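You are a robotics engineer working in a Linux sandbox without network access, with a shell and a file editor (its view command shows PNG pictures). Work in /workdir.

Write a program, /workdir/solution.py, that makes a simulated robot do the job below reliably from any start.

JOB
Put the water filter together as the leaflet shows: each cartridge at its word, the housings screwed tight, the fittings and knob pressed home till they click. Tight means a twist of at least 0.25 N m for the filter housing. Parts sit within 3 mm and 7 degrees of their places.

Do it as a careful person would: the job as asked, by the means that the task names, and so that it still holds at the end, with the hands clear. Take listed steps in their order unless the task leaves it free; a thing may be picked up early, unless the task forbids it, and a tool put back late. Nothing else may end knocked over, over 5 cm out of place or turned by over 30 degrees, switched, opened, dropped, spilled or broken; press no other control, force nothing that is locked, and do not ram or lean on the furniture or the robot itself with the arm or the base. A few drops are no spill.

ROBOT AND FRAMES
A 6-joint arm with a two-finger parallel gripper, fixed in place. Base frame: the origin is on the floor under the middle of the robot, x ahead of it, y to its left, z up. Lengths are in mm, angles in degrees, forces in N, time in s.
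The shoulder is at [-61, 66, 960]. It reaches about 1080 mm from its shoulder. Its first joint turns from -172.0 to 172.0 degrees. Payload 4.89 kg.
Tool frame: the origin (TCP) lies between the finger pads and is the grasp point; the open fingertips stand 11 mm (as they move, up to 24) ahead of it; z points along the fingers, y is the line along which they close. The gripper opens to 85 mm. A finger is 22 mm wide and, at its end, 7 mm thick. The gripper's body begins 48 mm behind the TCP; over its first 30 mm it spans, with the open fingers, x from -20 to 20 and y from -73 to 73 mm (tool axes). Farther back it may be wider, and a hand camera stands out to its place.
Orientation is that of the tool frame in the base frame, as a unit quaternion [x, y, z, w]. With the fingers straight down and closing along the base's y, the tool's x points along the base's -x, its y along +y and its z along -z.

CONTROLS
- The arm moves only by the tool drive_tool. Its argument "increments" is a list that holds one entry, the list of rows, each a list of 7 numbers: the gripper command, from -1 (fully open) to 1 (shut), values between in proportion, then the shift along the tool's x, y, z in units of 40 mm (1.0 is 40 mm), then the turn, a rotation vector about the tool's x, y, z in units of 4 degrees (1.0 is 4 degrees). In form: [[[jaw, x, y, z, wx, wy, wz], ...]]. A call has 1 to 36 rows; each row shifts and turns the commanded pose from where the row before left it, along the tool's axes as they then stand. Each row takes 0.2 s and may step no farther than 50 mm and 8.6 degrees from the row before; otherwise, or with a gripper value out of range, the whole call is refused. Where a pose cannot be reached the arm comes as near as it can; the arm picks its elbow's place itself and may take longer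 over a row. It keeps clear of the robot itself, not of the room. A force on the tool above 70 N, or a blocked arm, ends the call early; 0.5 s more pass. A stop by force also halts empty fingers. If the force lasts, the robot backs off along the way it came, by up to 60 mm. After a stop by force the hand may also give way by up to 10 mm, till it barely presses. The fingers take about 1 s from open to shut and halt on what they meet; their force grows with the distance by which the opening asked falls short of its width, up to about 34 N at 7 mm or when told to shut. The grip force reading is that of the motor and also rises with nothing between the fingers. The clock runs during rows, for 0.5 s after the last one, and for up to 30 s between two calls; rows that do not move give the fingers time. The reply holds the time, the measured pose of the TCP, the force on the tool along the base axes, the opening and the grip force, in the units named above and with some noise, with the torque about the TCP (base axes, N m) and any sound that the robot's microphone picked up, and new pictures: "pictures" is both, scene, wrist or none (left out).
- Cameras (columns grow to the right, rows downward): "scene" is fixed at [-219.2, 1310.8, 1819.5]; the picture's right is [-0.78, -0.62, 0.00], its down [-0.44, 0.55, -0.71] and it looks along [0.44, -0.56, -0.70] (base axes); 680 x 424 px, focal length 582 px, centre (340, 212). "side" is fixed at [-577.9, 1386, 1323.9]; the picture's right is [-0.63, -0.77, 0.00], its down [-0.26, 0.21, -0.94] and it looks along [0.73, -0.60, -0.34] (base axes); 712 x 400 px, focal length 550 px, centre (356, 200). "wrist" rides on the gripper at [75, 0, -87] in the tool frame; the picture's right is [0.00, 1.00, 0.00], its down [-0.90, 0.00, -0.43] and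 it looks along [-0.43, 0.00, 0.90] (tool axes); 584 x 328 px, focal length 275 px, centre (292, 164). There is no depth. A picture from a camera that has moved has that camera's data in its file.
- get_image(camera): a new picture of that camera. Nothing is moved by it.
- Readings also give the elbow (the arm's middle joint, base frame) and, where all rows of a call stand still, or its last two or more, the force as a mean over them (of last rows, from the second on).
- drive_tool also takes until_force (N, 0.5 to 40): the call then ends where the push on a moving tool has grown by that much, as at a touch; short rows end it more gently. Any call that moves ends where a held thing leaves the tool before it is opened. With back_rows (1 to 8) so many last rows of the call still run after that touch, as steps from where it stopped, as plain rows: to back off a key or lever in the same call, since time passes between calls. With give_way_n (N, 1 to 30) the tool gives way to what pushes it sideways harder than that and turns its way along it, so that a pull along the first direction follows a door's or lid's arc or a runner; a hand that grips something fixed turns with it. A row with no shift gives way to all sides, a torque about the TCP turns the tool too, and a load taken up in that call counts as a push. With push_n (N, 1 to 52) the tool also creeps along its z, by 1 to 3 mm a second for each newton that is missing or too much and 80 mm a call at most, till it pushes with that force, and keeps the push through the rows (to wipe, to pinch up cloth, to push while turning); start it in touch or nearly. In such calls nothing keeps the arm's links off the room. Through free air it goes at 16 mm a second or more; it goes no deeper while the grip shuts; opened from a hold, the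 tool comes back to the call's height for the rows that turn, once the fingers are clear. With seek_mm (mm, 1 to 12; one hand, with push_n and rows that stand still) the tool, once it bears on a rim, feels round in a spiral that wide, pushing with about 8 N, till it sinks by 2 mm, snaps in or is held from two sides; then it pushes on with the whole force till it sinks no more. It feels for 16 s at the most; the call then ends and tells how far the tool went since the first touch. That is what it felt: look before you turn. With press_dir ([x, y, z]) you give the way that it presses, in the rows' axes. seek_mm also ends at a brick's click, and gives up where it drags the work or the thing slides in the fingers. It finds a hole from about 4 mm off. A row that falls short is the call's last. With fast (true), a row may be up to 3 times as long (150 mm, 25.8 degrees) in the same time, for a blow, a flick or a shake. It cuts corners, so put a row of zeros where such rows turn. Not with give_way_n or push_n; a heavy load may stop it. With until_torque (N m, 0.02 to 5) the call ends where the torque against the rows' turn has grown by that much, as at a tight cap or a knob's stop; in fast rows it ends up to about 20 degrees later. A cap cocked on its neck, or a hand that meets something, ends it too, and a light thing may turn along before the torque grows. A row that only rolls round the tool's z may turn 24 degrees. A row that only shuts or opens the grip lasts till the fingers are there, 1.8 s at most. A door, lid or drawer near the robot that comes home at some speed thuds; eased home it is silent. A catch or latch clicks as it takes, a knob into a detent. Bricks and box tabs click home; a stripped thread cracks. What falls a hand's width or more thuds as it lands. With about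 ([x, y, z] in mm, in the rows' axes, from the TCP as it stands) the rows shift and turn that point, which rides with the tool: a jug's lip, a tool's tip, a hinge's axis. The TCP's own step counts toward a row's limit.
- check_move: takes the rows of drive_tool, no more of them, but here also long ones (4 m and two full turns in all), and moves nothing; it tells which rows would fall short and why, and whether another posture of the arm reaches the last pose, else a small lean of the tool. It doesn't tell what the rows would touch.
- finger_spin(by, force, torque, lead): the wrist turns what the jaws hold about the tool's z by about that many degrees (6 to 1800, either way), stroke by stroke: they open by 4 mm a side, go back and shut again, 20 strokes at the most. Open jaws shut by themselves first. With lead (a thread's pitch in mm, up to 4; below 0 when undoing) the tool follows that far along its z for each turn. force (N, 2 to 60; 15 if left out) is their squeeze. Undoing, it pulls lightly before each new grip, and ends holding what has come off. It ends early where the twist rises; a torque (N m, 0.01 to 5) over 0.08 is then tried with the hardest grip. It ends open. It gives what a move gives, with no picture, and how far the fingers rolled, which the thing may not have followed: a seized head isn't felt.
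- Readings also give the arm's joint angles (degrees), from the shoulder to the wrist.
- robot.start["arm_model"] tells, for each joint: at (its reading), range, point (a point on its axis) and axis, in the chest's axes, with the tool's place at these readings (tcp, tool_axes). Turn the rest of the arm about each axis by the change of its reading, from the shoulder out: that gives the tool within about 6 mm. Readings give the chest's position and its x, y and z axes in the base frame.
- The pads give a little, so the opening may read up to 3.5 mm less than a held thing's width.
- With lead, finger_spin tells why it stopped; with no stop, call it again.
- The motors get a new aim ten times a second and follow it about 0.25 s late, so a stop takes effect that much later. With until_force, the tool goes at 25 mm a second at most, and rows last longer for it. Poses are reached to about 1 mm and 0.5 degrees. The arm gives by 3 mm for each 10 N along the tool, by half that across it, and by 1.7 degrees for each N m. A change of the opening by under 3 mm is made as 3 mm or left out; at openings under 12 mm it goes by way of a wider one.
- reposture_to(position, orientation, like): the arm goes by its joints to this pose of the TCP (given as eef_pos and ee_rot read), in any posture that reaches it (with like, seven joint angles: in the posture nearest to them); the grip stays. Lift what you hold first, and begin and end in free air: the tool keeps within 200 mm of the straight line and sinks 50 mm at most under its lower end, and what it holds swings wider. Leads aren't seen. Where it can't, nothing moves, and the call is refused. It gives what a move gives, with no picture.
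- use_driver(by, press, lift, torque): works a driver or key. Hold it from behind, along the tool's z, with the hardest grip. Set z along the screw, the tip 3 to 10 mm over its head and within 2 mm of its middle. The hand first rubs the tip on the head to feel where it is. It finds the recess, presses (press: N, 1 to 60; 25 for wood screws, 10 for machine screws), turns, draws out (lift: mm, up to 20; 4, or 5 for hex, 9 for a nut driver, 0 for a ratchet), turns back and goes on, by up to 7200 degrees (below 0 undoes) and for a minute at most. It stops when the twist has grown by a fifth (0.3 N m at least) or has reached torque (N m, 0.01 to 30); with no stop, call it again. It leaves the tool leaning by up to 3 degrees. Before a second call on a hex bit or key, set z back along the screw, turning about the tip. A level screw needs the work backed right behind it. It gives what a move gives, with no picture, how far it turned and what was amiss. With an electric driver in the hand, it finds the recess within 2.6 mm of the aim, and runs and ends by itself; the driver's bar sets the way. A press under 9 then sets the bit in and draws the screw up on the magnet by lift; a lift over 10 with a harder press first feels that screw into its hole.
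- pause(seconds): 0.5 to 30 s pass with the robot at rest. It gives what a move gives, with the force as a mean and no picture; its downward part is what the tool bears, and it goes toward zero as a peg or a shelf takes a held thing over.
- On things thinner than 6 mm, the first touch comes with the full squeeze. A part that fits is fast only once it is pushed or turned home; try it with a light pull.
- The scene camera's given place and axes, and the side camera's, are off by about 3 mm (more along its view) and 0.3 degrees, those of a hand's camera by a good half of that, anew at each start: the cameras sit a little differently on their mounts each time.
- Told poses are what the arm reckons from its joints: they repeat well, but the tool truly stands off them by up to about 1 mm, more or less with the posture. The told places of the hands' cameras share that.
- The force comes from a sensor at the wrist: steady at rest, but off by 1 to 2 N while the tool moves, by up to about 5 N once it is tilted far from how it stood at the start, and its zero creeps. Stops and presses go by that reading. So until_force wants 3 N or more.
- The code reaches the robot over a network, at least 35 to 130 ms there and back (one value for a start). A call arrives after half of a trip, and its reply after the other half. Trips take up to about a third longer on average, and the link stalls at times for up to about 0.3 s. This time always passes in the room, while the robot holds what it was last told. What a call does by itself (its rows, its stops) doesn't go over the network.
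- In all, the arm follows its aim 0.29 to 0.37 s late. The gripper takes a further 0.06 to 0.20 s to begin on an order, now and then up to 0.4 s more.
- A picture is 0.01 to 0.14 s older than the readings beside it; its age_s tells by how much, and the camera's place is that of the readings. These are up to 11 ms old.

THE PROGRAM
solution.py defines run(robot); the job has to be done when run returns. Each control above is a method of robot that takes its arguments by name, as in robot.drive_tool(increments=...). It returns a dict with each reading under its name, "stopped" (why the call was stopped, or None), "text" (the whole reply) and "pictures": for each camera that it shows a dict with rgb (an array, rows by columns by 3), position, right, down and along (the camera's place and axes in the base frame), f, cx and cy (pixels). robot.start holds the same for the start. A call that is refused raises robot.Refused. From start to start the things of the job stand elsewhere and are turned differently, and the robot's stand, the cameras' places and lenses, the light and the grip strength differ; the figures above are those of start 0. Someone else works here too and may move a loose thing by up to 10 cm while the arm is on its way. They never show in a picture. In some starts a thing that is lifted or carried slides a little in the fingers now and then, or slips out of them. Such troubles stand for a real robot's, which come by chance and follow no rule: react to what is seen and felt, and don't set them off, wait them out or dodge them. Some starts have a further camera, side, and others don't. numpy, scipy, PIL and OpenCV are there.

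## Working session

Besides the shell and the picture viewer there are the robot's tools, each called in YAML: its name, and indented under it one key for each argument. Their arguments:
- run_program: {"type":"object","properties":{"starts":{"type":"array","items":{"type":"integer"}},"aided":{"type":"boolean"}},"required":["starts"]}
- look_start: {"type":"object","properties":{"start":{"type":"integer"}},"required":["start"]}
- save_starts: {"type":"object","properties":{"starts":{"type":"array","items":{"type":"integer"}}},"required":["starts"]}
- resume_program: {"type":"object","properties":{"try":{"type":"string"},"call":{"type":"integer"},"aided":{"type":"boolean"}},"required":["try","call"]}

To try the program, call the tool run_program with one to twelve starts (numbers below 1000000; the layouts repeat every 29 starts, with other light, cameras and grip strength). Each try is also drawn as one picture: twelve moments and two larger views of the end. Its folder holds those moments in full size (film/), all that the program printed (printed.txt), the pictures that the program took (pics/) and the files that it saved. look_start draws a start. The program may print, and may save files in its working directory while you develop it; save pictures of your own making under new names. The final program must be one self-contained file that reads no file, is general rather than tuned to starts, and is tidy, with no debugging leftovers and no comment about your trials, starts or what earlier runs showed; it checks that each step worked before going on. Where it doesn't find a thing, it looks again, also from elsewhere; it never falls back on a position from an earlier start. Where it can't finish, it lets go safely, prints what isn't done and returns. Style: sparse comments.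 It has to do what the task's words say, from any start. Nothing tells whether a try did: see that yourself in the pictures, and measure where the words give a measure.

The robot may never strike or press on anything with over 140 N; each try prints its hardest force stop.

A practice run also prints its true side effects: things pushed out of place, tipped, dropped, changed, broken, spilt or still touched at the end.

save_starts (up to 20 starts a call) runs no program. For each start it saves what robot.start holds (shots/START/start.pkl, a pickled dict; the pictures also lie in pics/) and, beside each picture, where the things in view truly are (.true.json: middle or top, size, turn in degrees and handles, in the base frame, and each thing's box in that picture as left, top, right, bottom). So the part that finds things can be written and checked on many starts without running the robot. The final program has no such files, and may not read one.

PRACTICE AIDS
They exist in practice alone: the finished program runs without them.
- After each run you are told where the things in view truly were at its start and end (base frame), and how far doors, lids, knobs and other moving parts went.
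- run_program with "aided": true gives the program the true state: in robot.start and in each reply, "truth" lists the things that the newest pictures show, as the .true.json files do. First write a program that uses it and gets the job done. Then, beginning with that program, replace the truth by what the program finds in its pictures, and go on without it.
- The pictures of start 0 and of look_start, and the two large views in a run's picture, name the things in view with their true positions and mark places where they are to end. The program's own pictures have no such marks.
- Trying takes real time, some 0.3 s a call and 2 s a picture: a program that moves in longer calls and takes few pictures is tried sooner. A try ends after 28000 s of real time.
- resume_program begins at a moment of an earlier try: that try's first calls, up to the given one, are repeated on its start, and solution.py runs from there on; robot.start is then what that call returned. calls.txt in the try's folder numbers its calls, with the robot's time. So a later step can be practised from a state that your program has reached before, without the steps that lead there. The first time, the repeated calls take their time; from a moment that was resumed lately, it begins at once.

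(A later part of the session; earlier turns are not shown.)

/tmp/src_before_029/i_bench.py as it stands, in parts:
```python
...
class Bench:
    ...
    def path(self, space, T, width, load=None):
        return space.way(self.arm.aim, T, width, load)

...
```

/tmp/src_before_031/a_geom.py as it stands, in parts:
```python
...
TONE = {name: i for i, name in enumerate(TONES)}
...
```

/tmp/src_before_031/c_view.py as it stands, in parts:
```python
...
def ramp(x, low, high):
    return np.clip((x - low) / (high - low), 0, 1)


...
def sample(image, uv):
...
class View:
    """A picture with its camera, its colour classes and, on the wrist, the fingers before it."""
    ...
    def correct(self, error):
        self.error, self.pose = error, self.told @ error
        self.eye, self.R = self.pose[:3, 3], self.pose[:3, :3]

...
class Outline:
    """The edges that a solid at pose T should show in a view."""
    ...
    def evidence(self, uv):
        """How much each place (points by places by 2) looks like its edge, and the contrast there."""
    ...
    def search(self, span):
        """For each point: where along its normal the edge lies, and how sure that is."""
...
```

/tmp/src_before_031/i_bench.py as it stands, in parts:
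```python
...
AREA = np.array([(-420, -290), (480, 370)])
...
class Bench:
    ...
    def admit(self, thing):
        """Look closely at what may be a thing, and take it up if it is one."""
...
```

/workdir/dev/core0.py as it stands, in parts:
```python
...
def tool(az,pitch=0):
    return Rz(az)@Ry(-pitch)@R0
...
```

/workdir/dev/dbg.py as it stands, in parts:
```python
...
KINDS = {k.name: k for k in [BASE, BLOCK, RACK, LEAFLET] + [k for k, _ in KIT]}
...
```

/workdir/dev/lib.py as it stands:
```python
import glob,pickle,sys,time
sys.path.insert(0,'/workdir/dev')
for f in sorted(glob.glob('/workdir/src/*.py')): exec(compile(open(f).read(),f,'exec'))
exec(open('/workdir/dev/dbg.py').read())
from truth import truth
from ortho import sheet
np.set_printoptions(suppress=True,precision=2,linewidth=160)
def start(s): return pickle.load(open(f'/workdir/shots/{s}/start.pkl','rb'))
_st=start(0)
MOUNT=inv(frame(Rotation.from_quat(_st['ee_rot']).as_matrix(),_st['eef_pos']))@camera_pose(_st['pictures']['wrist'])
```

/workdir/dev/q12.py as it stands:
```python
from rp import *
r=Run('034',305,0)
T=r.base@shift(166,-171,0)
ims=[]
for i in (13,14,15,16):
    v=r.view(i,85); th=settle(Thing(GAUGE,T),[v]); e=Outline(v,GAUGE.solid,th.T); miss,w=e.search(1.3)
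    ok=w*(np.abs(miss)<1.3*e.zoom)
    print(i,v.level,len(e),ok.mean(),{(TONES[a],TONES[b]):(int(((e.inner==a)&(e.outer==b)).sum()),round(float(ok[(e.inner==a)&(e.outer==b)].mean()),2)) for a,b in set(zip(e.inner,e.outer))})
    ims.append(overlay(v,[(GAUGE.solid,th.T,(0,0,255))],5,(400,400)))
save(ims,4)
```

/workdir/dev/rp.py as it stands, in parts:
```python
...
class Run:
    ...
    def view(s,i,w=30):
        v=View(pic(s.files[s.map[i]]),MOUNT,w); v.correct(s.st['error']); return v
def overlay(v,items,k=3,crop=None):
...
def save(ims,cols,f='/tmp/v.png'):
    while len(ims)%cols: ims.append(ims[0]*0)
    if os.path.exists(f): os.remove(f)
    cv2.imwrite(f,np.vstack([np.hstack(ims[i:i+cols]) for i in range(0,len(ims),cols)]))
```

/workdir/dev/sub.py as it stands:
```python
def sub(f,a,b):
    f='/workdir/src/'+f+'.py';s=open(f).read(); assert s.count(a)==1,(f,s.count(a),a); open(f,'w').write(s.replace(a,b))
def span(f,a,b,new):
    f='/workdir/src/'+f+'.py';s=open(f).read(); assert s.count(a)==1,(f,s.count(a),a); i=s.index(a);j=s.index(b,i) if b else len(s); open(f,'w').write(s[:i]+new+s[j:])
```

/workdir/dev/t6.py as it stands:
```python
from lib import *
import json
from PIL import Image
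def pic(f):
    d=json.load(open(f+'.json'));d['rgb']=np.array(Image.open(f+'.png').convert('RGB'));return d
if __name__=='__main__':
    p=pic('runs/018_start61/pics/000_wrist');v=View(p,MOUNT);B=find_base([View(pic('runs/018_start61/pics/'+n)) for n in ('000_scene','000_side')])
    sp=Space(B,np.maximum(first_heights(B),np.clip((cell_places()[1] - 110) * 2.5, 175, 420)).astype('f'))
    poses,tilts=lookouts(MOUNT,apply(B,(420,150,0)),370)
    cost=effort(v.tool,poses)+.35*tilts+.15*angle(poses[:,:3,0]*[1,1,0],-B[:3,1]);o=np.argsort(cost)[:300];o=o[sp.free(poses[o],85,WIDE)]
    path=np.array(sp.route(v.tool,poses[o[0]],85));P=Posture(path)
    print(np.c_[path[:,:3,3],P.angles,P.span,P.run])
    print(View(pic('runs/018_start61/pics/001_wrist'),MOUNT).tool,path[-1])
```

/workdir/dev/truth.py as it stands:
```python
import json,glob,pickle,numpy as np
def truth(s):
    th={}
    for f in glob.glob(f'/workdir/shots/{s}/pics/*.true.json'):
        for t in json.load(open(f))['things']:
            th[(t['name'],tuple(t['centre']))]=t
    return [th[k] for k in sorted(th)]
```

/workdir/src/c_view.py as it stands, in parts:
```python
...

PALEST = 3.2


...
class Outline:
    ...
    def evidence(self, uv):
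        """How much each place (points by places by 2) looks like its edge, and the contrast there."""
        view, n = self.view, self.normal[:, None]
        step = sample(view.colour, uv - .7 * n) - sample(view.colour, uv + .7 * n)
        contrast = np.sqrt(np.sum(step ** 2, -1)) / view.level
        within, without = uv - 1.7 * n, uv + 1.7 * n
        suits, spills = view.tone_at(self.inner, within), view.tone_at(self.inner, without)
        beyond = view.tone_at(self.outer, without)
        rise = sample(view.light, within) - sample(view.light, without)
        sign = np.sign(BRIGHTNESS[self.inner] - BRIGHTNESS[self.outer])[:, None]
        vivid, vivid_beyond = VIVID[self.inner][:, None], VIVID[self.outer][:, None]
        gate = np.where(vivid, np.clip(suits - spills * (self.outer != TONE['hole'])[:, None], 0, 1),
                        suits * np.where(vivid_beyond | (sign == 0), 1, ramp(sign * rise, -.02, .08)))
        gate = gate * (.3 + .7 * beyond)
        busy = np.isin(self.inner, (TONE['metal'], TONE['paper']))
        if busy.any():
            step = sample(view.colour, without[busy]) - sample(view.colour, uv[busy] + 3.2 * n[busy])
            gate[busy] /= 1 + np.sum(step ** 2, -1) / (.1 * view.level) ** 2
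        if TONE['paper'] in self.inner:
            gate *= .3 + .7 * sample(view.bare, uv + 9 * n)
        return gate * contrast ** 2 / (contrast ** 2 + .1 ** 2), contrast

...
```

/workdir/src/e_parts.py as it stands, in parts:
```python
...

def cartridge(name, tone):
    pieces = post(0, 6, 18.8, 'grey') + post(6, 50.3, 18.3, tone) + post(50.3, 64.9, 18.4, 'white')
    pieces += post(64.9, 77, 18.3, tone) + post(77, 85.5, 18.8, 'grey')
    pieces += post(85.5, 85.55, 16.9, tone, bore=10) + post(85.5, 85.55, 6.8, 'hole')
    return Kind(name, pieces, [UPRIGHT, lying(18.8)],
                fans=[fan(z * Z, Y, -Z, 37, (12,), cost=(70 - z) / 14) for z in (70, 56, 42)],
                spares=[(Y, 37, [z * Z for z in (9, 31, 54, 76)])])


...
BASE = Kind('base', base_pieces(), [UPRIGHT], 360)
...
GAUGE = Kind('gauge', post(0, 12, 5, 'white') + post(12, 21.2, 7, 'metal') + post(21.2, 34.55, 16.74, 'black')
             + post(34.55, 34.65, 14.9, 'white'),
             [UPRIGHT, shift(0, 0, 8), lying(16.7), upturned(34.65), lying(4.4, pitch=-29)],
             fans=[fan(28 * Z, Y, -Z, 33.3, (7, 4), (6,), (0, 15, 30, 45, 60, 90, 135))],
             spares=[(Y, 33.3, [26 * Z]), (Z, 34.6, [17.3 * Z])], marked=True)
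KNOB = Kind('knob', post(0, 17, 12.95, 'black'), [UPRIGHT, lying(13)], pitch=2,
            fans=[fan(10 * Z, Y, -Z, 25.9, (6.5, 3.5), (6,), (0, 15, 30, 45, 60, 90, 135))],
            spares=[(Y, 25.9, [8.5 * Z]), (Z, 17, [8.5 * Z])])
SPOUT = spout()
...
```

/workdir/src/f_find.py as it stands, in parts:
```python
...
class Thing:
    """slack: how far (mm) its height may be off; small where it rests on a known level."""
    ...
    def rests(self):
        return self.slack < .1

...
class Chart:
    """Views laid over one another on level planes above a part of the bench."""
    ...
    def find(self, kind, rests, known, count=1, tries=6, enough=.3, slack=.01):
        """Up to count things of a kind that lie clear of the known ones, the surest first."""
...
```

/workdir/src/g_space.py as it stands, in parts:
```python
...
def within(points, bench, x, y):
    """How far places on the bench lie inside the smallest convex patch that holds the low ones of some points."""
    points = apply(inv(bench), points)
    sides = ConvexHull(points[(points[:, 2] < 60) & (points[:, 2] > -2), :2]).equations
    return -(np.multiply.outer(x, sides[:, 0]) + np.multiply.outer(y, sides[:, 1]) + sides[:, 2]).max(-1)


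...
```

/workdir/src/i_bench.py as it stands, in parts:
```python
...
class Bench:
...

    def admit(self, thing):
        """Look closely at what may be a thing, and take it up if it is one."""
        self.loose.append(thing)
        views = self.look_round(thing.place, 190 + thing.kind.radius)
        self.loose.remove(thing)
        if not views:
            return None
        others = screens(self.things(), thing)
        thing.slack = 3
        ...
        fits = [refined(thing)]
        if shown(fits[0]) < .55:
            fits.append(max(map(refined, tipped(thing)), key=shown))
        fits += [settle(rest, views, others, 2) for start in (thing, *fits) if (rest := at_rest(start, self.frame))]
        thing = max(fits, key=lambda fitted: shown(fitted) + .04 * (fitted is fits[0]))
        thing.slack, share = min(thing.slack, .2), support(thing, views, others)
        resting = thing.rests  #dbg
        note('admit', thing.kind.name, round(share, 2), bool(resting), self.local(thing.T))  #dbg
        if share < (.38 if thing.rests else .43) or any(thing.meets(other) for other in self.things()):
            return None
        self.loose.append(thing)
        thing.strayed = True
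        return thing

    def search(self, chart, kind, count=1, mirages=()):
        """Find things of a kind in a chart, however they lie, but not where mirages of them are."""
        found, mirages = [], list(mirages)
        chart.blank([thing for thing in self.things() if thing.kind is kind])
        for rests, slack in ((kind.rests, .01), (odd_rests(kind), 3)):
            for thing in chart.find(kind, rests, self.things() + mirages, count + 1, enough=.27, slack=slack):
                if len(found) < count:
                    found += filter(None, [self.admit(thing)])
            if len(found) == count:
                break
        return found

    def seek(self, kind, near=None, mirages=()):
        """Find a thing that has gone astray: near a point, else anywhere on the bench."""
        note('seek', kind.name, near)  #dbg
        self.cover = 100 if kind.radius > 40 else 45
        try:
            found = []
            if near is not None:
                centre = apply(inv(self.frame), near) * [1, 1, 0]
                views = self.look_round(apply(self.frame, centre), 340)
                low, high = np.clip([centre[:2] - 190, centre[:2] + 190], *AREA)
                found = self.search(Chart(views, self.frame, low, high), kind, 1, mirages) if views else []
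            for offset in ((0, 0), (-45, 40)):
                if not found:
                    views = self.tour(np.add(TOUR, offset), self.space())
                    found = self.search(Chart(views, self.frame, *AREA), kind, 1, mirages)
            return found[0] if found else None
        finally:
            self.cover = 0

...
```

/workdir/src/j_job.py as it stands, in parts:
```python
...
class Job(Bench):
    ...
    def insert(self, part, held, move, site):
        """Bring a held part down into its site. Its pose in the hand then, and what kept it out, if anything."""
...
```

View /tmp/v.png

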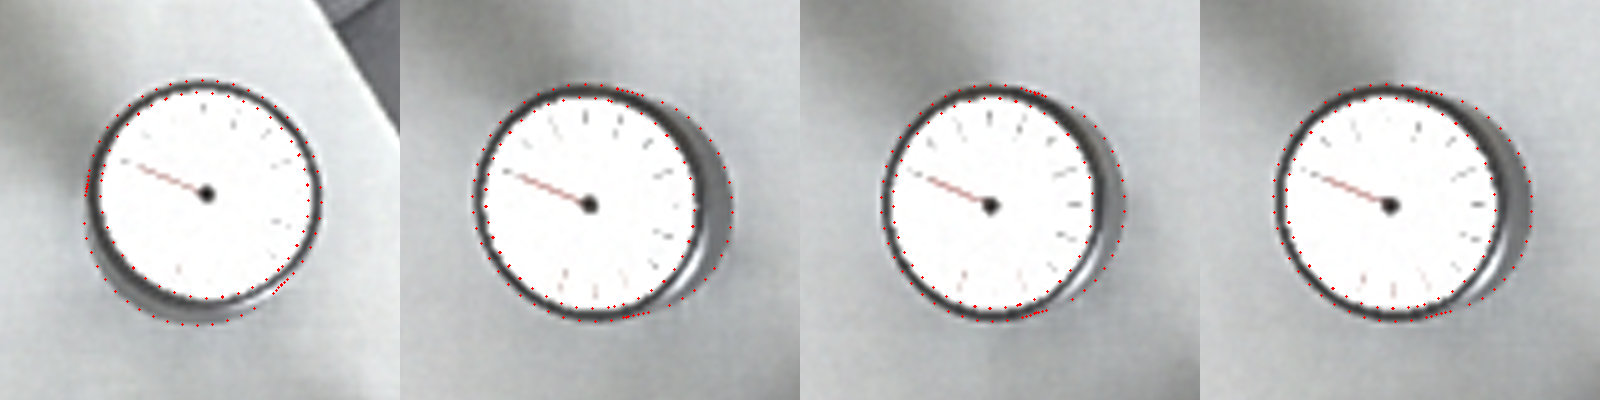

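```bash
cd /workdir; for k in gauge knob link elbow stopper spout seal housing; do echo -n "$k confirm: "; grep -h "^confirm $k" runs/0{28,29,30,31,32,34}*/log.txt | awk '{print $3}' | sort -n | awk '{a[NR]=$1} END{print NR, a[1],a[2],a[3],a[int(NR*.1)+1],a[int(NR*.25)],a[int(NR*.5)]}'; done; echo; grep "^admit" runs/0{27,28,29,30,31,32,34}*/log.txt | sed -e 's/runs.//; s/.log.txt:admit//; s/ cartridge//; s/array//; s/_start/ /' | awk '$4<0.44 && $4>=0.27' | tr -d "()[],'" | awk '{printf "%s/%s %s %s %s (%d %d %d) t%d\n",$1,$2,$3,$4,$5,$6,$7,$8,$10}' | sort -k2,2 -k3,3n | column -c 200
```

```text
gauge confirm: 102 0.01 0.43 0.43 0.51 0.6 0.68
knob confirm: 71 0.18 0.28 0.29 0.35 0.45 0.62
link confirm: 198 0.09 0.2 0.22 0.29 0.51 0.59
elbow confirm: 125 0.45 0.49 0.59 0.66 0.72 0.77
stopper confirm: 121 0.41 0.45 0.6 0.67 0.73 0.79
spout confirm: 87 0.34 0.4 0.4 0.45 0.48 0.52
seal confirm: 375 0.31 0.31 0.36 0.71 0.75 0.78
housing confirm: 446 0.03 0.04 0.06 0.5 0.56 0.6
bash: column: command not found
```

```bash
cd /workdir; grep "^admit" runs/0{28,29,30,31,32,34}*/log.txt | sed -e 's/runs.//; s/.log.txt:admit//; s/ cartridge//; s/array//; s/_start/ /' | awk '$4<0.46 && $4>=0.25' | tr -d "()[],'" | awk '{printf "%s/%s %s %s %s (%d %d %d) t%d\n",$1,$2,$3,$4,$5,$6,$7,$8,$10}' | sort -k2,2 -k3,3n | paste - - - | cut -c1-200; grep -h "^survey" runs/0{28,29,30,31,32,34}*/log.txt | python3 -c "
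import sys,collections
d=collections.defaultdict(list)
for l in sys.stdin:
    for k,v in eval(l[7:]): d[k].append(v)
for k,v in d.items(): v=sorted(v); print(k,len(v),v[:6],v[len(v)//2])
"
```

```text
030/304 elbow 0.34 False (-122 -42 30) t16	030/304 elbow 0.36 False (-118 -45 27) t10	028/210 elbow 0.39 False (-130 -53 27) t13
030/304 elbow 0.39 False (-115 -51 27) t6	030/304 elbow 0.4 False (-120 -52 26) t1	030/304 elbow 0.41 False (-115 -44 26) t13
030/304 elbow 0.42 False (-113 -46 26) t13	028/210 elbow 0.44 False (-126 -24 28) t43	028/209 gauge 0.25 False (-5 -66 38) t86
028/209 gauge 0.27 False (482 -112 41) t80	028/209 gauge 0.29 False (-404 44 26) t115	028/209 gauge 0.29 False (395 -76 42) t166
034/305 gauge 0.34 True (166 -171 0) t0	034/305 gauge 0.35 True (165 -172 0) t0	034/305 gauge 0.35 True (166 -171 0) t0
034/305 gauge 0.36 True (165 -172 0) t0	030/311 housing 0.43 True (22 85 27) t90	031/307 knob 0.27 True (-140 -138 0) t0
030/307 knob 0.28 False (-132 -138 0) t40	030/307 knob 0.34 False (-141 -141 2) t26	031/307 knob 0.35 False (-141 -141 1) t32
030/307 knob 0.39 False (-139 -144 9) t61	031/307 knob 0.45 True (138 -188 12) t90	028/224 link 0.28 False (-54 -43 20) t2
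028/224 link 0.31 False (-55 -35 26) t21	028/224 link 0.32 False (-57 -43 24) t12	028/224 link 0.32 False (-61 -44 31) t9
028/224 link 0.33 False (-58 -38 23) t20	028/224 link 0.33 False (53 -42 24) t3	028/224 link 0.36 False (-60 -38 22) t27
028/224 link 0.39 False (53 -41 23) t4	028/224 link 0.4 False (57 -36 24) t19	028/224 link 0.41 False (-56 -42 44) t26
028/224 link 0.42 False (-50 -36 25) t19	028/224 link 0.42 False (-58 -41 27) t19	028/224 link 0.42 False (-59 -42 26) t12
028/224 link 0.43 False (-55 -38 28) t14	028/224 link 0.43 False (54 -36 26) t21	028/224 link 0.44 False (53 -35 29) t25
028/224 link 0.45 False (51 -44 25) t2	028/224 link 0.45 False (56 -37 25) t16	031/311 mineral 0.44 True (-196 28 0) t0
028/212 mineral 0.45 True (-207 -18 0) t0	030/311 mineral 0.45 True (-196 28 0) t0	028/207 seal 0.34 False (-177 12 15) t38
028/207 seal 0.41 False (-84 27 44) t28	028/210 silt 0.38 True (-198 -104 0) t0	028/210 silt 0.45 True (-97 103 18) t90
028/212 spout 0.41 True (253 229 12) t94	029/224 spout 0.41 True (180 -268 12) t94	028/207 spout 0.44 True (170 196 12) t94
028/212 spout 0.44 True (252 229 12) t94	028/212 spout 0.44 True (252 230 12) t94	028/212 spout 0.45 True (250 229 12) t94
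029/207 spout 0.45 True (169 196 12) t94	028/209 stopper 0.45 True (144 4 8) t89	
leaf 48 [1.0, 1.0, 1.0, 1.0, 1.0, 1.0] 1.0
bloc 48 [0.58, 0.59, 0.6, 0.61, 0.61, 0.61] 0.71
rack 48 [0.39, 0.4, 0.4, 0.42, 0.42, 0.43] 0.52
hous 144 [0.37, 0.39, 0.43, 0.47, 0.48, 0.49] 0.65
mine 48 [0.42, 0.42, 0.43, 0.44, 0.45, 0.45] 0.57
carb 48 [0.62, 0.62, 0.64, 0.64, 0.65, 0.65] 0.7
silt 48 [0.68, 0.69, 0.7, 0.71, 0.71, 0.72] 0.81
seal 144 [0.67, 0.68, 0.69, 0.69, 0.69, 0.69] 0.79
link 96 [0.52, 0.52, 0.52, 0.53, 0.53, 0.54] 0.73
elbo 48 [0.63, 0.63, 0.65, 0.66, 0.66, 0.67] 0.77
stop 48 [0.66, 0.66, 0.67, 0.71, 0.71, 0.75] 0.82
gaug 48 [0.44, 0.44, 0.47, 0.47, 0.47, 0.47] 0.63
knob 48 [0.34, 0.35, 0.45, 0.48, 0.69, 0.72] 0.83
spou 47 [0.37, 0.37, 0.4, 0.46, 0.46, 0.47] 0.52
```

```bash
cd /workdir; grep "^survey" runs/0{28,29,30,31,32,34}*/log.txt | grep -E "'knob', 0\.[34]|'gaug', 0\.4" | sed -E "s/.log.txt.*\('gaug/ gaug/"; grep "^confirm \(knob\|link\)" runs/0{28,29,30,31,32,34}*/log.txt | awk '$3<0.36' | cut -c6-60 | paste - - - | head -20; grep -h "^seated \(knob\|gauge\)" runs/0{30,31,32,34}*/log.txt | awk '{print $2,$3}' | sort | awk '{a[$1]=a[$1]" "$2} END{for(k in a) print k, substr(a[k],1,100)}'
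```

```text
runs/028_start212 gaug', 0.49), ('knob', 0.8), ('spou', 0.52)]
runs/028_start231 gaug', 0.44), ('knob', 0.87), ('spou', 0.53)]
runs/029_start212 gaug', 0.49), ('knob', 0.83), ('spou', 0.52)]
runs/029_start231 gaug', 0.44), ('knob', 0.86), ('spou', 0.52)]
runs/030_start304 gaug', 0.57), ('knob', 0.48), ('spou', 0.53)]
runs/030_start306 gaug', 0.48), ('knob', 0.73), ('spou', 0.66)]
runs/030_start307 gaug', 0.64), ('knob', 0.35), ('spou', 0.37)]
runs/030_start311 gaug', 0.47), ('knob', 0.78), ('spou', 0.47)]
runs/031_start304 gaug', 0.57), ('knob', 0.45), ('spou', 0.52)]
runs/031_start306 gaug', 0.47), ('knob', 0.72), ('spou', 0.65)]
runs/031_start307 gaug', 0.64), ('knob', 0.34), ('spou', 0.37)]
runs/031_start311 gaug', 0.47), ('knob', 0.78), ('spou', 0.46)]
runs/032_start311 gaug', 0.47), ('knob', 0.77), ('spou', 0.48)]
runs/034_start305 gaug', 0.47), ('knob', 0.8), ('spou', 0.58)]
028_start224/log.txt:confirm link 0.31 [-1.5  6.5 -0. ]	028_start224/log.txt:confirm link 0.3 [ 0.9  0.6 -0. ] 	028_start224/log.txt:confirm link 0.27 [ 0.6 -0.7 -0. ]
028_start224/log.txt:confirm link 0.35 [-0.4  0.2  0. ]	028_start224/log.txt:confirm link 0.25 [2. 2. 0.] 3.8	028_start224/log.txt:confirm link 0.33 [-1.4  2.   0. ]
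028_start224/log.txt:confirm link 0.24 [-0.4  1.1 -0. ]	028_start224/log.txt:confirm link 0.3 [-3.7  4.7 -0. ] 	028_start224/log.txt:confirm link 0.32 [-0.1  1.9 -0. ]
028_start224/log.txt:confirm link 0.31 [ 1.2  0.  -0. ]	028_start224/log.txt:confirm link 0.2 [ 0.1  0.8 -0. ] 	028_start224/log.txt:confirm link 0.32 [-1.6  7.  -0. ]
028_start224/log.txt:confirm link 0.3 [-0.  3. -0.] 0.5	028_start224/log.txt:confirm link 0.3 [ 1.2 -3.1 -0. ] 	028_start224/log.txt:confirm link 0.28 [ 0.9 -1.5 -0. ]
028_start224/log.txt:confirm link 0.27 [ 0.7 -0.4 -0. ]	028_start224/log.txt:confirm link 0.33 [2.2 0.6 0. ] 0.	028_start224/log.txt:confirm link 0.28 [-0.3  0.1  0. ]
028_start224/log.txt:confirm link 0.22 [ 2.6  4.9 -0. ]	028_start224/log.txt:confirm link 0.28 [-3.1  0.8  0. ]	028_start224/log.txt:confirm link 0.3 [-1.2  0.8  0. ] 
028_start224/log.txt:confirm link 0.29 [-0.5  3.3  0. ]	028_start224/log.txt:confirm link 0.27 [ 0.2  0.7 -0. ]	028_start224/log.txt:confirm link 0.33 [-2.  -1.9  0. ]
028_start224/log.txt:confirm link 0.26 [-0.2 -0.7  0. ]	028_start224/log.txt:confirm link 0.23 [2.9 3.9 0. ] 1.	028_start224/log.txt:confirm link 0.25 [ 2.9  4.3 -0. ]
028_start224/log.txt:confirm link 0.28 [-6.9  2.   0. ]	028_start224/log.txt:confirm link 0.23 [-1.6  0.2  0. ]	028_start224/log.txt:confirm link 0.24 [-4.6  1.  -0. ]
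028_start224/log.txt:confirm link 0.26 [-2.1  5.7 -0. ]	028_start224/log.txt:confirm link 0.23 [-2.4  5.8 -0. ]	030_start304/log.txt:confirm knob 0.33 [-2.1 -2.3  0. ]
030_start304/log.txt:confirm knob 0.3 [-3.5  3.   0. ] 	030_start304/log.txt:confirm knob 0.29 [-3.9 -1.  -0. ]	030_start304/log.txt:confirm knob 0.28 [-3.5  1.5  0. ]
030_start304/log.txt:confirm knob 0.29 [0.4 1.6 0. ] 0.	030_start304/log.txt:confirm knob 0.32 [-2.1 -7.  -0. ]	030_start315/log.txt:confirm link 0.09 [-1.4  3.8 -0. ]
031_start304/log.txt:confirm knob 0.18 [-5.1 -0.8 -0. ]	031_start304/log.txt:confirm knob 0.35 [-0.  1.  0.] 0.	
gauge  0.4 0.41 0.44 0.46 0.46 0.46 0.47 0.48 0.48 0.48 0.49 0.5 0.5 0.51 0.51 0.51 0.51 0.51 0.52 0.52 0.
knob  0.29 0.31 0.31 0.32 0.32 0.33 0.35 0.36 0.36 0.37 0.39 0.41 0.41 0.42 0.42 0.42 0.42 0.45 0.46 0.46
```

```bash
cd /workdir; cat > /tmp/ed.py <<'P'
import sys; sys.path.insert(0,'/workdir/dev')
from sub import *
sub('c_view',"""        rise = sample(view.light, within) - sample(view.light, without)
""","""        light, light_beyond = sample(view.light, within), sample(view.light, without)
        rise, black = light - light_beyond, self.inner == TONE['black']
        # Black parts are glossy, and mirror some of what is around them.
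        dusky = ramp(light[black] / (light_beyond[black] + .01), .85, .6) * sample(view.tones['grey'], within[black])
        suits[black] = np.maximum(suits[black], GLOSS * dusky)
""")
sub('c_view',"PALEST = 3.2\n","PALEST, GLOSS = 3.2, .7\n")
P
python /tmp/ed.py; cd dev; cat > q13.py <<'P'
from rp import *
import lib
G=Outline.evidence.__globals__
for run,st in (('034',305),('031',304),('031',307),('032',311),('034',300),('034',309)):
    r=Run(run,st,0); views=[r.view(i,85) for i in range(1,13)]
    things=[Thing(BASE,r.base)]+[Thing(KINDS[n],T,s) for n,T,s in r.st['loose']]
    ch=Chart(views,r.base,*AREA)
    for kind in (GAUGE,KNOB):
        for g in (0,.7):
            G['GLOSS']=g
            f=ch.find(kind,kind.rests[:2],[t for t in things if t.kind is not kind],1,tries=8)
            print(run,st,kind.name,g,sorted([(float(a),b,c[:2].astype(int).tolist()) for a,b,c in Chart.log],reverse=True)[:4])
P
OMP_NUM_THREADS=1 python q13.py; OMP_NUM_THREADS=1 python q12.py
```

```text
034 305 gauge 0 [(0.47, 0.78, [167, -171]), (0.19, 0.31, [-194, 191]), (0.18, 0.67, [167, -169]), (0.15, 0.3, [465, -57])]
034 305 gauge 0.7 [(0.5, 0.78, [167, -171]), (0.19, 0.31, [-194, 191]), (0.18, 0.67, [167, -169]), (0.16, 0.3, [465, -57])]
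034 305 knob 0 [(0.8, 0.66, [243, -159]), (0.54, 0.66, [241, -158]), (0.25, 0.63, [-106, -153]), (0.15, 0.67, [33, -165])]
034 305 knob 0.7 [(0.81, 0.66, [243, -159]), (0.54, 0.66, [241, -158]), (0.26, 0.63, [-106, -153]), (0.19, 0.67, [34, -163])]
031 304 gauge 0 [(0.57, 0.79, [118, 112]), (0.28, 0.69, [114, 111])]
031 304 gauge 0.7 [(0.57, 0.79, [118, 112]), (0.28, 0.69, [114, 111])]
031 304 knob 0 [(0.46, 0.53, [248, -142]), (0.46, 0.53, [248, -142]), (0.36, 0.63, [-388, 41]), (0.32, 0.54, [246, -139])]
031 304 knob 0.7 [(0.49, 0.53, [248, -142]), (0.49, 0.53, [248, -142]), (0.4, 0.63, [-388, 41]), (0.35, 0.54, [246, -139])]
031 307 gauge 0 [(0.64, 0.79, [22, 125]), (0.32, 0.67, [23, 122])]
031 307 gauge 0.7 [(0.64, 0.79, [22, 125]), (0.32, 0.67, [23, 122])]
031 307 knob 0 [(0.34, 0.62, [-140, -135]), (0.24, 0.64, [43, -174]), (0.22, 0.73, [-92, -148]), (0.22, 0.69, [-91, -146])]
031 307 knob 0.7 [(0.35, 0.62, [-140, -135]), (0.24, 0.64, [43, -174]), (0.23, 0.69, [-91, -146]), (0.22, 0.73, [-92, -148])]
032 311 gauge 0 [(0.47, 0.78, [109, 124]), (0.2, 0.69, [111, 123]), (0.14, 0.32, [-413, 58]), (0.14, 0.29, [-415, 16])]
032 311 gauge 0.7 [(0.47, 0.78, [109, 124]), (0.2, 0.69, [111, 123]), (0.14, 0.32, [-413, 58]), (0.14, 0.28, [-408, 14])]
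032 311 knob 0 [(0.77, 0.73, [232, -140]), (0.43, 0.65, [230, -139]), (0.2, 0.65, [-405, 22]), (0.18, 0.67, [-406, 25])]
032 311 knob 0.7 [(0.77, 0.73, [232, -140]), (0.44, 0.65, [230, -139]), (0.2, 0.65, [-405, 22]), (0.18, 0.68, [46, -145])]
034 300 gauge 0 [(0.61, 0.82, [318, 68]), (0.3, 0.69, [320, 67])]
034 300 gauge 0.7 [(0.61, 0.82, [318, 68]), (0.3, 0.69, [320, 67])]
034 300 knob 0 [(0.88, 0.72, [118, -111]), (0.42, 0.74, [230, -258]), (0.4, 0.61, [250, -243]), (0.39, 0.67, [118, -110])]
034 300 knob 0.7 [(0.88, 0.72, [118, -111]), (0.4, 0.61, [250, -243]), (0.39, 0.67, [118, -110]), (0.32, 0.66, [229, -262])]
034 309 gauge 0 [(0.75, 0.81, [393, 152]), (0.44, 0.74, [390, 151])]
034 309 gauge 0.7 [(0.76, 0.81, [393, 152]), (0.44, 0.74, [390, 151])]
034 309 knob 0 [(0.83, 0.72, [190, -136]), (0.51, 0.69, [189, -135]), (0.26, 0.66, [164, -53]), (0.25, 0.64, [164, -55])]
034 309 knob 0.7 [(0.87, 0.72, [190, -136]), (0.52, 0.69, [193, -135]), (0.27, 0.86, [-354, -212]), (0.27, 0.79, [-357, -215])]
13 149.6633985655586 142 0.44167765458551617 {('white', 'black'): (84, 0.47), ('black', 'none'): (58, 0.4)}
14 146.44373847438922 142 0.482841665471269 {('white', 'black'): (84, 0.49), ('black', 'none'): (58, 0.47)}
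15 146.35965504499154 142 0.4544888164471652 {('white', 'black'): (84, 0.53), ('black', 'none'): (58, 0.35)}
16 146.5384586962239 142 0.46898911015579126 {('white', 'black'): (84, 0.49), ('black', 'none'): (58, 0.44)}
```

```bash
cd /workdir; cat > /tmp/ed.py <<'P'
import sys; sys.path.insert(0,'/workdir/dev')
from sub import *
sub('i_bench',"def admit(self, thing):","def admit(self, thing, lenience=0):")
sub('i_bench',"if share < (.38 if thing.rests else .43) or","if share < (.38 - lenience if thing.rests else .43) or")
sub('i_bench',"def search(self, chart, kind, count=1, mirages=()):","def search(self, chart, kind, count=1, mirages=(), lenience=0):")
sub('i_bench',"[self.admit(thing)])","[self.admit(thing, lenience)])")
sub('i_bench',"for offset in ((0, 0), (-45, 40)):","for offset, lenience in (((0, 0), 0), ((-45, 40), .07)):")
sub('i_bench',"self.frame, *AREA), kind, 1, mirages)","self.frame, *AREA), kind, 1, mirages, lenience)")
P
python /tmp/ed.py; awk '/DONE knob/{f=1} f' runs/034_start303/log.txt | grep -v "^base\|^checkpoint" | sed -e 's/stopped in row \([0-9]*\): the force on the tool changed by as much as was asked; the commanded pose now lies on the row.s line, as far along as the tool got/F@\1/; s/  */ /g' | cut -c1-170 | head -100
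```

```text
DONE knob 1156.0
CARRY spout (array([401. , -20.5, 12.2]), 'tilt', 94.0, 'yaw', -145.8) to (array([130., -42., 28.]), 'tilt', 0.0, 'yaw', 45.0) seated cost 15.2 gape 26.8 tilts [24. 70.]
view 223 [ 226. -485. 868.] 1163.3
confirm spout 0.49 [ 0.5 -0.3 -0. ] 0.0
view 224 [ 205. -499. 813.] 1164.8
confirm spout 0.58 [-0.2 -0. -0. ] 0.1
pick spout short 1.2 None opening 0.0 8.8 F [0.57 1.7 3.7 ]
SHORT [-1.4 1.8 -5.9] t: 1171.3 | eef_pos: [192.1, -509.6, 778.7] | ee_rot: [0.933, 0.295, -0.201, 0.051] | ft_force: [-0.7, 1.6, -0.7] | mean force: [-0.66, 1.53, -0.25]
SHORT [ 1.1 -1.3 4.5] t: 1173.0 | eef_pos: [205.9, -499.4, 814.7] | ee_rot: [0.933, 0.295, -0.202, 0.052] | ft_force: [-0.6, 0.9, -0.4] | moment: [-0.15, -0.07, 0.09] | o
seek spout [ 191.99 -483.8 748.26]
view 225 [ 215. -483. 976.] 1176.4
view 226 [ 240. -596. 973.] 1178.1
view 227 [ 195. -535. 897.] 1182.9
view 228 [ 219. -576. 899.] 1184.2
admit spout 0.51 True (array([403.2, -20. , 4.3]), 'tilt', 89.9, 'yaw', -147.2)
CARRY spout (array([403.2, -20. , 4.3]), 'tilt', 89.9, 'yaw', -147.2) to (array([130., -42., 28.]), 'tilt', 0.0, 'yaw', 45.0) seated cost 15.5 gape 26.8 tilts [20. 70.]
view 229 [ 240. -474. 857.] 1193.3
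confirm spout 0.42 [1. 0.1 0. ] 0.8
view 230 [ 224. -485. 800.] 1194.8
confirm spout 0.48 [0.5 0.4 0. ] 0.2
pick spout short 0.6 None opening 8.7 8.8 F [-0.15 0.75 -0.12]
view 231 [ 215. -491. 769.] 1198.6
held 0.57 [-0.4 0.9 0.1][0.4 0.1 0.8]
bring True 20 None 8.7
view 232 [ 404. -526. 873.] 1203.7
load spout 0.69 [-0.1 0.1 -0.1][ 1. 0.2 -0. ] slid 0.66 [ 0.9 -0. 1.6][0.8 4.4 0.2] 
insert spout 0 0
feel 12.5 sunk 0.1 [ 0.33 0.37 10.32]
view 233 [ 404. -526. 868.] 1210.0
load spout 0.65 [ 0.1 -0. 0. ][0.7 0.1 0.7] slid 0.57 [ 2. -0. 2.5][-0.3 7. 0.6] 
insert spout 3 0
feel 12.8 sunk 0.1 [ 0.1 0.53 11.25]
view 234 [ 402. -529. 867.] 1216.2
load spout 0.67 [-0. -0.1 0. ][0.3 0.2 0.3] slid 0.58 [ 1.2 -0.4 3.2][0.1 5.9 0.6] 
insert spout -3 0
feel 12.5 sunk 0.1 [-0.57 1.78 10.09]
view 235 [ 407. -525. 867.] 1222.2
load spout 0.63 [-0. -0.1 -0. ][-0. 0.1 0.2] slid 0.63 [ 0.5 -0.4 1.7][0.1 3.2 0.7] 
insert spout 0 2.8
feel 12.5 sunk 0.1 [-0.2 0.63 10.06]
view 236 [ 406. -529. 867.] 1228.2
load spout 0.68 [ 0. -0.1 0. ][-0.1 0. 0.1] slid 0.68 [ 0.2 -0.1 -0. ][-0.5 0.9 0.4] 
insert spout 0 -2.8
feel 12.4 sunk -0.4 [0.08 0.86 8.98]
view 237 [ 403. -525. 868.] 1234.3
load spout 0.63 [-0.1 -0.1 -0. ][0. 0.1 0.2] slid 0.63 [-0. -0.3 -0.1][-0.2 0.9 0.7] 
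insert spout 0 0
feel 12.6 sunk 0.1 [-0.22 -0.25 10.25]
view 238 [ 405. -527. 868.] 1240.5
load spout 0.65 [-0.1 -0.1 -0.1][0.1 0. 0.4] slid 0.62 [ 0.1 -0.4 -0.1][-0.2 1.1 1.1] 
insert spout 0.8 1.4
feel 12.4 sunk 0.1 [0.46 0.06 9.49]
view 239 [ 405. -528. 868.] 1246.7
load spout 0.64 [-0. -0.1 -0. ][0.2 0. 0.3] slid 0.63 [-0.4 -0.1 -1.5][-0. -2.5 0.2] 
insert spout -0.8 -1.4
feel 12.4 sunk 0.1 [ 0.21 1.07 10.6 ]
view 240 [ 405. -525. 868.] 1253.0
load spout 0.63 [ 0. -0.1 0. ][-0.1 0.1 0.2] slid 0.6 [ 0.6 -0.3 2.9][0.4 3.7 0.1] 
insert spout 1.6 0
feel 12.4 sunk 0.1 [ 0.31 0.09 10.5 ]
view 241 [ 404. -528. 868.] 1259.2
load spout 0.66 [-0.1 -0.1 0. ][-0.1 0.1 0.1] slid 0.6 [ 0.4 -0.4 1.7][0.1 3.3 0.9] 
insert spout -1.6 0
feel 12.3 sunk 0.1 [-1.05 0.53 9.95]
view 242 [ 406. -526. 868.] 1265.4
load spout 0.65 [-0. -0.1 0. ][-0.1 0.1 0.3] slid 0.61 [ 0.5 -0.3 1.6][0.2 3. 0.7] 
insert spout -0.8 1.4
feel 12.6 sunk 0.1 [-0.73 -0.08 9.57]
view 243 [ 407. -528. 868.] 1271.4
load spout 0.61 [-0.1 -0.1 -0. ][0.3 0.1 0.3] slid 0.59 [-0.1 -0.1 -0.4][0.2 0.1 0.5] 
insert spout 0.8 -1.4
feel 12.3 sunk 0.1 [-0.23 0.91 10.53]
view 244 [ 404. -526. 868.] 1277.5
load spout 0.6 [ 0. -0.1 -0. ][-0. -0. 0.1] slid 0.58 [ 0.5 -0.3 1.5][-0.2 2.8 0.4] 
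insert spout 6 0
in 1.1 F@10 [ 0.5 -0.5 1.3] ['heard: snap']
view 245 [ 343. -585. 879.] 1286.0
view 246 [ 367. -567. 947.] 1288.7
view 247 [ 452. -578. 963.] 1290.1
seated spout 0.24 3 [ 1. 1.1 7.2 25.3]
seated spout 0.23 3 [ 1.3 1.1 8.7 62.7]
seek spout [ 405.27 -501.29 831.18]
view 248 [ 444. -538. 972.] 1321.1
view 249 [ 477. -596. 974.] 1322.4
view 250 [ 411. -523. 906.] 1327.3
view 251 [ 478. -639. 886.] 1330.6
admit spout 0.54 False (array([168.3, 28.4, 11. ]), 'tilt', 97.3, 'yaw', -98.1)
REVIEW
view 252 [ 138. -755. 1003.] 1340.8
view 253 [ 133. -535. 1004.] 1342.9
view 254 [ 312. -521. 1004.] 1345.4
view 255 [ 319. -701. 1006.] 1347.8
view 256 [ 439. -732. 1000.] 1350.2
view 257 [ 492. -516. 1004.] 1352.2
view 258 [ 663. -521. 1004.] 1353.9
view 259 [ 623. -680. 1002.] 1355.8
view 260 [ 722. -649. 975.] 1357.2
view 261 [ 783. -492. 1001.] 1359.0
shares [('spou', 0.38)]
view 262 [ 461. -517. 899.] 1367.3
```

```bash
cd /workdir; sed -n 1,145p src/e_parts.py
```

```text
# ---------------------------------------------------------------- the kit
# The base's frame has its origin on the bench, x from IN to OUT and y from the ports to the necks.
# A part's frame has its origin at the end that goes in, and lines up with the base's when it is home.

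TABLE, DECK, BLOCK_TOP, RACK_TOP = 740, 28, 20, 12
NECKS, NECK_Y, PORT_Y = (-86, 0, 86), 32, -42
PORTS = {-130: 'blue', -100: 'red', -68: 'green', -40: 'green', 0: 'black', 40: 'green', 68: 'green', 130: 'metal'}
UPRIGHT = np.eye(4)
NEEDLE = 225


class Kind:
    """A sort of thing.

    rests: how it stands or lies, the likeliest first. repeat: the turn about z after which its shape
    is the same (0: any). marked: its face tells how it is turned all the same. fans: its usual grips.
    spares: further closing axes, each with its width and the points on which it may close.
    """

    def __init__(self, name, pieces, rests, repeat=0, pitch=2.5, fans=(), spares=(), marked=False):
        self.name, self.solid, self.rests, self.repeat = name, Solid(pieces, pitch), rests, repeat
        self.fans, self.spares, self.marked = fans, spares, marked
        self.points = self.solid.skin(4 if fans else 20)
        self.middle = (self.points.min(0) + self.points.max(0)) / 2
        self.radius = np.linalg.norm(self.points - self.middle, axis=1).max()
        self.turns = spin(np.arange(0, 360, 360 if marked else repeat or 15))
        self.end_for_end = upturned(2 * self.middle[2])

    def grips(self):
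        grips = [grip for fan in self.fans for grip in fan if takes(self.solid, *grip[:2])]
        rounds = spin(np.arange(0, 360, 15 if self.marked else 360))
        return Grips([(S @ G, *rest) for S in rounds for G, *rest in grips], self.turns)


def lying(height, roll=0, pitch=0):
    return shift(0, 0, height) @ frame(turn(Y, 90 + pitch) @ turn(Z, roll))


def upturned(height):
    return frame(turn(Y, 180), (0, 0, height))


def base_pieces():
    pieces = box((-145.8, -68.5, 0), (145.8, 68.5, 27.7), 'white') + post(27.7, 40.6, 3.9, 'grey', at=(98, PORT_Y))
    for x in NECKS:
        at = (x, NECK_Y)
        pieces += post(27.7, 44.3, 23.6, 'grey', at=at) + post(44.3, 44.35, 20.1, 'hole', at=at)
        pieces += post(44.3, 51.5, 6.7, 'grey', at=at)
    for x, tone in PORTS.items():
        pieces += post(27.7, 39.4, 7.8 if tone == 'green' else 8.8, tone, at=(x, PORT_Y))
    return pieces


def cartridge(name, tone):
    pieces = post(0, 6, 18.8, 'grey') + post(6, 50.3, 18.3, tone) + post(50.3, 64.9, 18.4, 'white')
    pieces += post(64.9, 77, 18.3, tone) + post(77, 85.5, 18.8, 'grey')
    pieces += post(85.5, 85.55, 16.9, tone, bore=10) + post(85.5, 85.55, 6.8, 'hole')
    return Kind(name, pieces, [UPRIGHT, lying(18.8)],
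                fans=[fan(z * Z, Y, -Z, 37, (12,), cost=(70 - z) / 14) for z in (70, 56, 42)],
                spares=[(Y, 37, [z * Z for z in (9, 31, 54, 76)])])


def link_pieces():
    pieces = pipe([(-14, 0, 18.4)] + bend(-5.1, 28.2, 8.9, 180, 90) + bend(5.1, 28.2, 8.9, 90, 0) + [(14, 0, 18.4)],
                  5.7, 'green')
    for x in (-14, 14):
        pieces += post(0, 11.5, 4.15, 'white', at=(x, 0)) + post(11.5, 20.4, 6.66, 'green', at=(x, 0))
    return pieces


def spout():
    path = np.array([(0, -y, z) for y, z in ((0, 32), (0, 100), (1.8, 109), (7.3, 116.7), (15, 121.1), (26, 122.2),
                                             (38.9, 119), (44.4, 108), (44.1, 93))])
    pieces = post(0, 12, 5, 'white') + post(12, 15.5, 11.7, 'metal') + post(15.5, 32.1, 7.7, 'metal')
    fans = [fan(25 * Z, Y, -Z, 15.6, dips=(5, 7), tilts=BOTH_WAYS),
            fan(path[4:6].mean(0), X, -Z, 8.8, (9,), tilts=STEEP, cost=1)]
    fans += [fan(z * Z, Y, -Z, 8.8, dips=(3.1, 5.5), tilts=BOTH_WAYS, cost=z / 60) for z in (44, 60, 76, 90)]
    for a, b in (path[4:6], path[7:9]):
        fans.append(fan((a + b) / 2, np.cross(X, unit(b - a)), unit(b - a), 8.8, dips=(2.6,), tilts=BOTH_WAYS, cost=2))
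    on_collar, over_edge = [lying(12.3, -1.2, 4.1), lying(12.3, 181.2, 4.1)], [lying(4.4), lying(4.4, 180)]
    return Kind('spout', pieces + pipe(path, 4.2, 'metal'), on_collar + over_edge, 360, fans=fans)


BASE = Kind('base', base_pieces(), [UPRIGHT], 360)
BLOCK = Kind('block', box((-65, -98, 0), (65, 98, BLOCK_TOP), 'wood'), [UPRIGHT], 180)
RACK = Kind('rack', box((-125, -20.5, 0), (125, -13.5, 11.8), 'wood') + box((-125, 13.5, 0), (125, 20.5, 11.8), 'wood')
            + box((-125, -13.5, 0), (-108, 13.5, 4), 'wood') + box((108, -13.5, 0), (125, 13.5, 4), 'wood'),
            [UPRIGHT], 180)
LEAFLET = Kind('leaflet', box((-210, 0, -1), (210, 297, 0), 'paper', shift(0, 0, 1) @ frame(turn(X, 62)))
               + box((-190, 18, 0), (190, 140, 30), 'paper', edges=False), [UPRIGHT], 360)
SEAL = Kind('seal', post(0, 5, 28.46, 'red', bore=24.2), [UPRIGHT, shift(0, 0, RACK_TOP)],
            fans=[fan((26.3, 0, 4.3), X, -Z, 6.5, (2.5,), tilts=(0,))],
            spares=[(turn(Y, tilt) @ X, 6.5, [(26.3, 0, 4.3)]) for tilt in (0, 22, -22)])
CARTRIDGES = [cartridge('silt cartridge', 'white'), cartridge('carbon cartridge', 'black'),
              cartridge('mineral cartridge', 'orange')]
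HOUSING = Kind('housing', post(0, 17.4, 27.8, 'blue', bore=23) + post(17.4, 81.9, 27, 'glass')
               + post(81.9, 95.8, 27.8, 'blue') + post(95.8, 98.2, 26, 'blue'), [UPRIGHT, lying(27.8)],
               fans=[fan(z * Z, Y, -Z, 56.3, (13,), cost=abs(78 - z) / 14) for z in (84, 72, 58)]
               + [fan(z * Z, Y, -Z, 56.3, (4.5,), tilts=TILTS[5:], cost=4) for z in (68, 44)],
               spares=[(Y, 56.3, [z * Z for z in (10, 36, 62, 88)])])
LINK = Kind('link', link_pieces(), [UPRIGHT, lying(6.9, 90, 1.5)], 180, 1.8,
            [fan(20 * Z, X, -Z, 41.9, (6,), (5,), BOTH_WAYS), fan(37 * Z, Y, -Z, 11.4, (8,), tilts=STEEP, cost=1)],
            [(X, 41.9, [16 * Z, 22 * Z]), (Z, 43, [(x, 0, 21.5) for x in (-8, 8)])])
ELBOW = Kind('elbow', post(0, 11.5, 5.1, 'white') + post(11.5, 36.2, 8, 'blue')
             + rod((0, 0, 28.2), (-22.2, 0, 28.2), 6.7, 'blue') + rod((-22.2, 0, 28.2), (-25, 0, 28.2), 5.5, 'white'),
             [lying(8, 90), lying(8, -90)], 360, 1.8,
             [fan((-8.5, 0, 28.2), X, -Z, 33, (6,), (6,), BOTH_WAYS), fan(28 * Z, Y, -Z, 16, (8,), tilts=STEEP)],
             [(Z, 36.2, [18.1 * Z]), (Z, 13.4, [(-17, 0, 28.2)]), (X, 16, [15 * Z]), (X, 33, [(-8.5, 0, 28.2)]),
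              (turn(Y, -42) @ Z, 45, [(-10, 0, 16.8)])])
STOPPER = Kind('stopper', post(0, 11.5, 5, 'white') + post(11.5, 26.5, 7.6, 'red'),
               [lying(7.8), upturned(26.5)], 0, 1.5,
               [fan(21 * Z, Y, -Z, 15.8, (6,), (5.8,)), fan(23.5 * Z, Y, -Z, 15.8, dips=(5.6, 3.5), cost=.5)],
               [(Y, 15.8, [15 * Z, 21 * Z]), (Z, 27.5, [13.5 * Z])])
GAUGE = Kind('gauge', post(0, 12, 5, 'white') + post(12, 21.2, 7, 'metal') + post(21.2, 34.55, 16.74, 'black')
             + post(34.55, 34.65, 14.9, 'white'),
             [UPRIGHT, shift(0, 0, 8), lying(16.7), upturned(34.65), lying(4.4, pitch=-29)],
             fans=[fan(28 * Z, Y, -Z, 33.3, (7, 4), (6,), (0, 15, 30, 45, 60, 90, 135))],
             spares=[(Y, 33.3, [26 * Z]), (Z, 34.6, [17.3 * Z])], marked=True)
KNOB = Kind('knob', post(0, 17, 12.95, 'black'), [UPRIGHT, lying(13)], pitch=2,
            fans=[fan(10 * Z, Y, -Z, 25.9, (6.5, 3.5), (6,), (0, 15, 30, 45, 60, 90, 135))],
            spares=[(Y, 25.9, [8.5 * Z]), (Z, 17, [8.5 * Z])])
SPOUT = spout()


class Site:
    """A part's place on the base.

    mouth: how far over its home the part first meets the base. drop: from how high it may be let go.
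    """

    def __init__(self, kind, x, y, z=DECK, mouth=12, drop=3):
        self.kind, self.home, self.mouth, self.drop = kind, shift(x, y, z), mouth, drop
        self.presses, self.clicked = 0, False


def leaflet_steps():
    return [[Site(SEAL, x, NECK_Y, mouth=17, drop=16.2) for x in NECKS],
            [Site(kind, x, NECK_Y, mouth=26, drop=1) for kind, x in zip(CARTRIDGES, NECKS)],
            [Site(HOUSING, x, NECK_Y, 40, mouth=74, drop=0) for x in sorted(NECKS, key=abs)],
            [Site(LINK, x, PORT_Y) for x in (-54, 54)],
            [Site(STOPPER, -100, PORT_Y), Site(ELBOW, -130, PORT_Y)],
            [Site(GAUGE, 0, PORT_Y)], [Site(KNOB, 98, PORT_Y, 30, mouth=11)], [Site(SPOUT, 130, PORT_Y)]]
```

```bash
cd /workdir/dev; grep "^SHORT" ../runs/034_start303/log.txt | tail -2 | cut -c1-620; cat > q14.py <<'P'
from rp import *
r=Run('034',303,15)
T=[T for n,T,s in r.st['loose'] if n=='spout'][0]
ims=[]
for j in (r.map[223],r.map[224],r.map[224]+1,r.map[227],r.map[228],r.map[231]):
    v=View(pic(r.files[j]),MOUNT,20); v.correct(r.st['error']); print(r.files[j][-20:],v.tool[:3,3])
    ims.append(overlay(v,[(SPOUT.solid,T,(0,0,255))],2,(640,500)))
save(ims,3)
P
OMP_NUM_THREADS=1 python q14.py
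```

```text
SHORT [-1.4  1.8 -5.9] t: 1171.3 | eef_pos: [192.1, -509.6, 778.7] | ee_rot: [0.933, 0.295, -0.201, 0.051] | ft_force: [-0.7, 1.6, -0.7] | mean force: [-0.66, 1.53, -0.25] | moment: [-0.24, -0.07, 0.12] | opening: 26.7 | grasp_force: 0.1 | joint angles: [-80.1, 29.2, 0.0, 123.2, 161.9, 112.1, 62.9] | elbow: [101.9, -203.1, 1331.0] | joints allow a turn about the tool's z of: [110.0, -230.0] | chest position: [-0.1, -0.1, 960.0] | chest axes: [[1.0, 0.0, 0.0], [0.0, 1.0, 0.0], [0.0, 0.0, 1.0]]
SHORT [ 1.1 -1.3  4.5] t: 1173.0 | eef_pos: [205.9, -499.4, 814.7] | ee_rot: [0.933, 0.295, -0.202, 0.052] | ft_force: [-0.6, 0.9, -0.4] | moment: [-0.15, -0.07, 0.09] | opening: 26.7 | grasp_force: 0.1 | joint angles: [-78.3, 23.8, 0.0, 123.1, 155.7, 112.4, 64.8] | elbow: [102.1, -167.0, 1348.9] | joints allow a turn about the tool's z of: [110.0, -240.0] | chest position: [-0.1, -0.0, 960.0] | chest axes: [[1.0, 0.0, 0.0], [0.0, 1.0, -0.0001], [0.0, 0.0001, 1.0]]
rt303/pics/466_wrist [ 225.97 -485.4   868.4 ]
rt303/pics/467_wrist [ 205.16 -499.06  813.66]
rt303/pics/469_wrist [ 192.03 -509.31  778.6 ]
rt303/pics/474_wrist [ 194.87 -535.1   896.69]
rt303/pics/475_wrist [ 218.3  -575.84  898.81]
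rt303/pics/480_wrist [ 214.92 -490.7   768.84]
```

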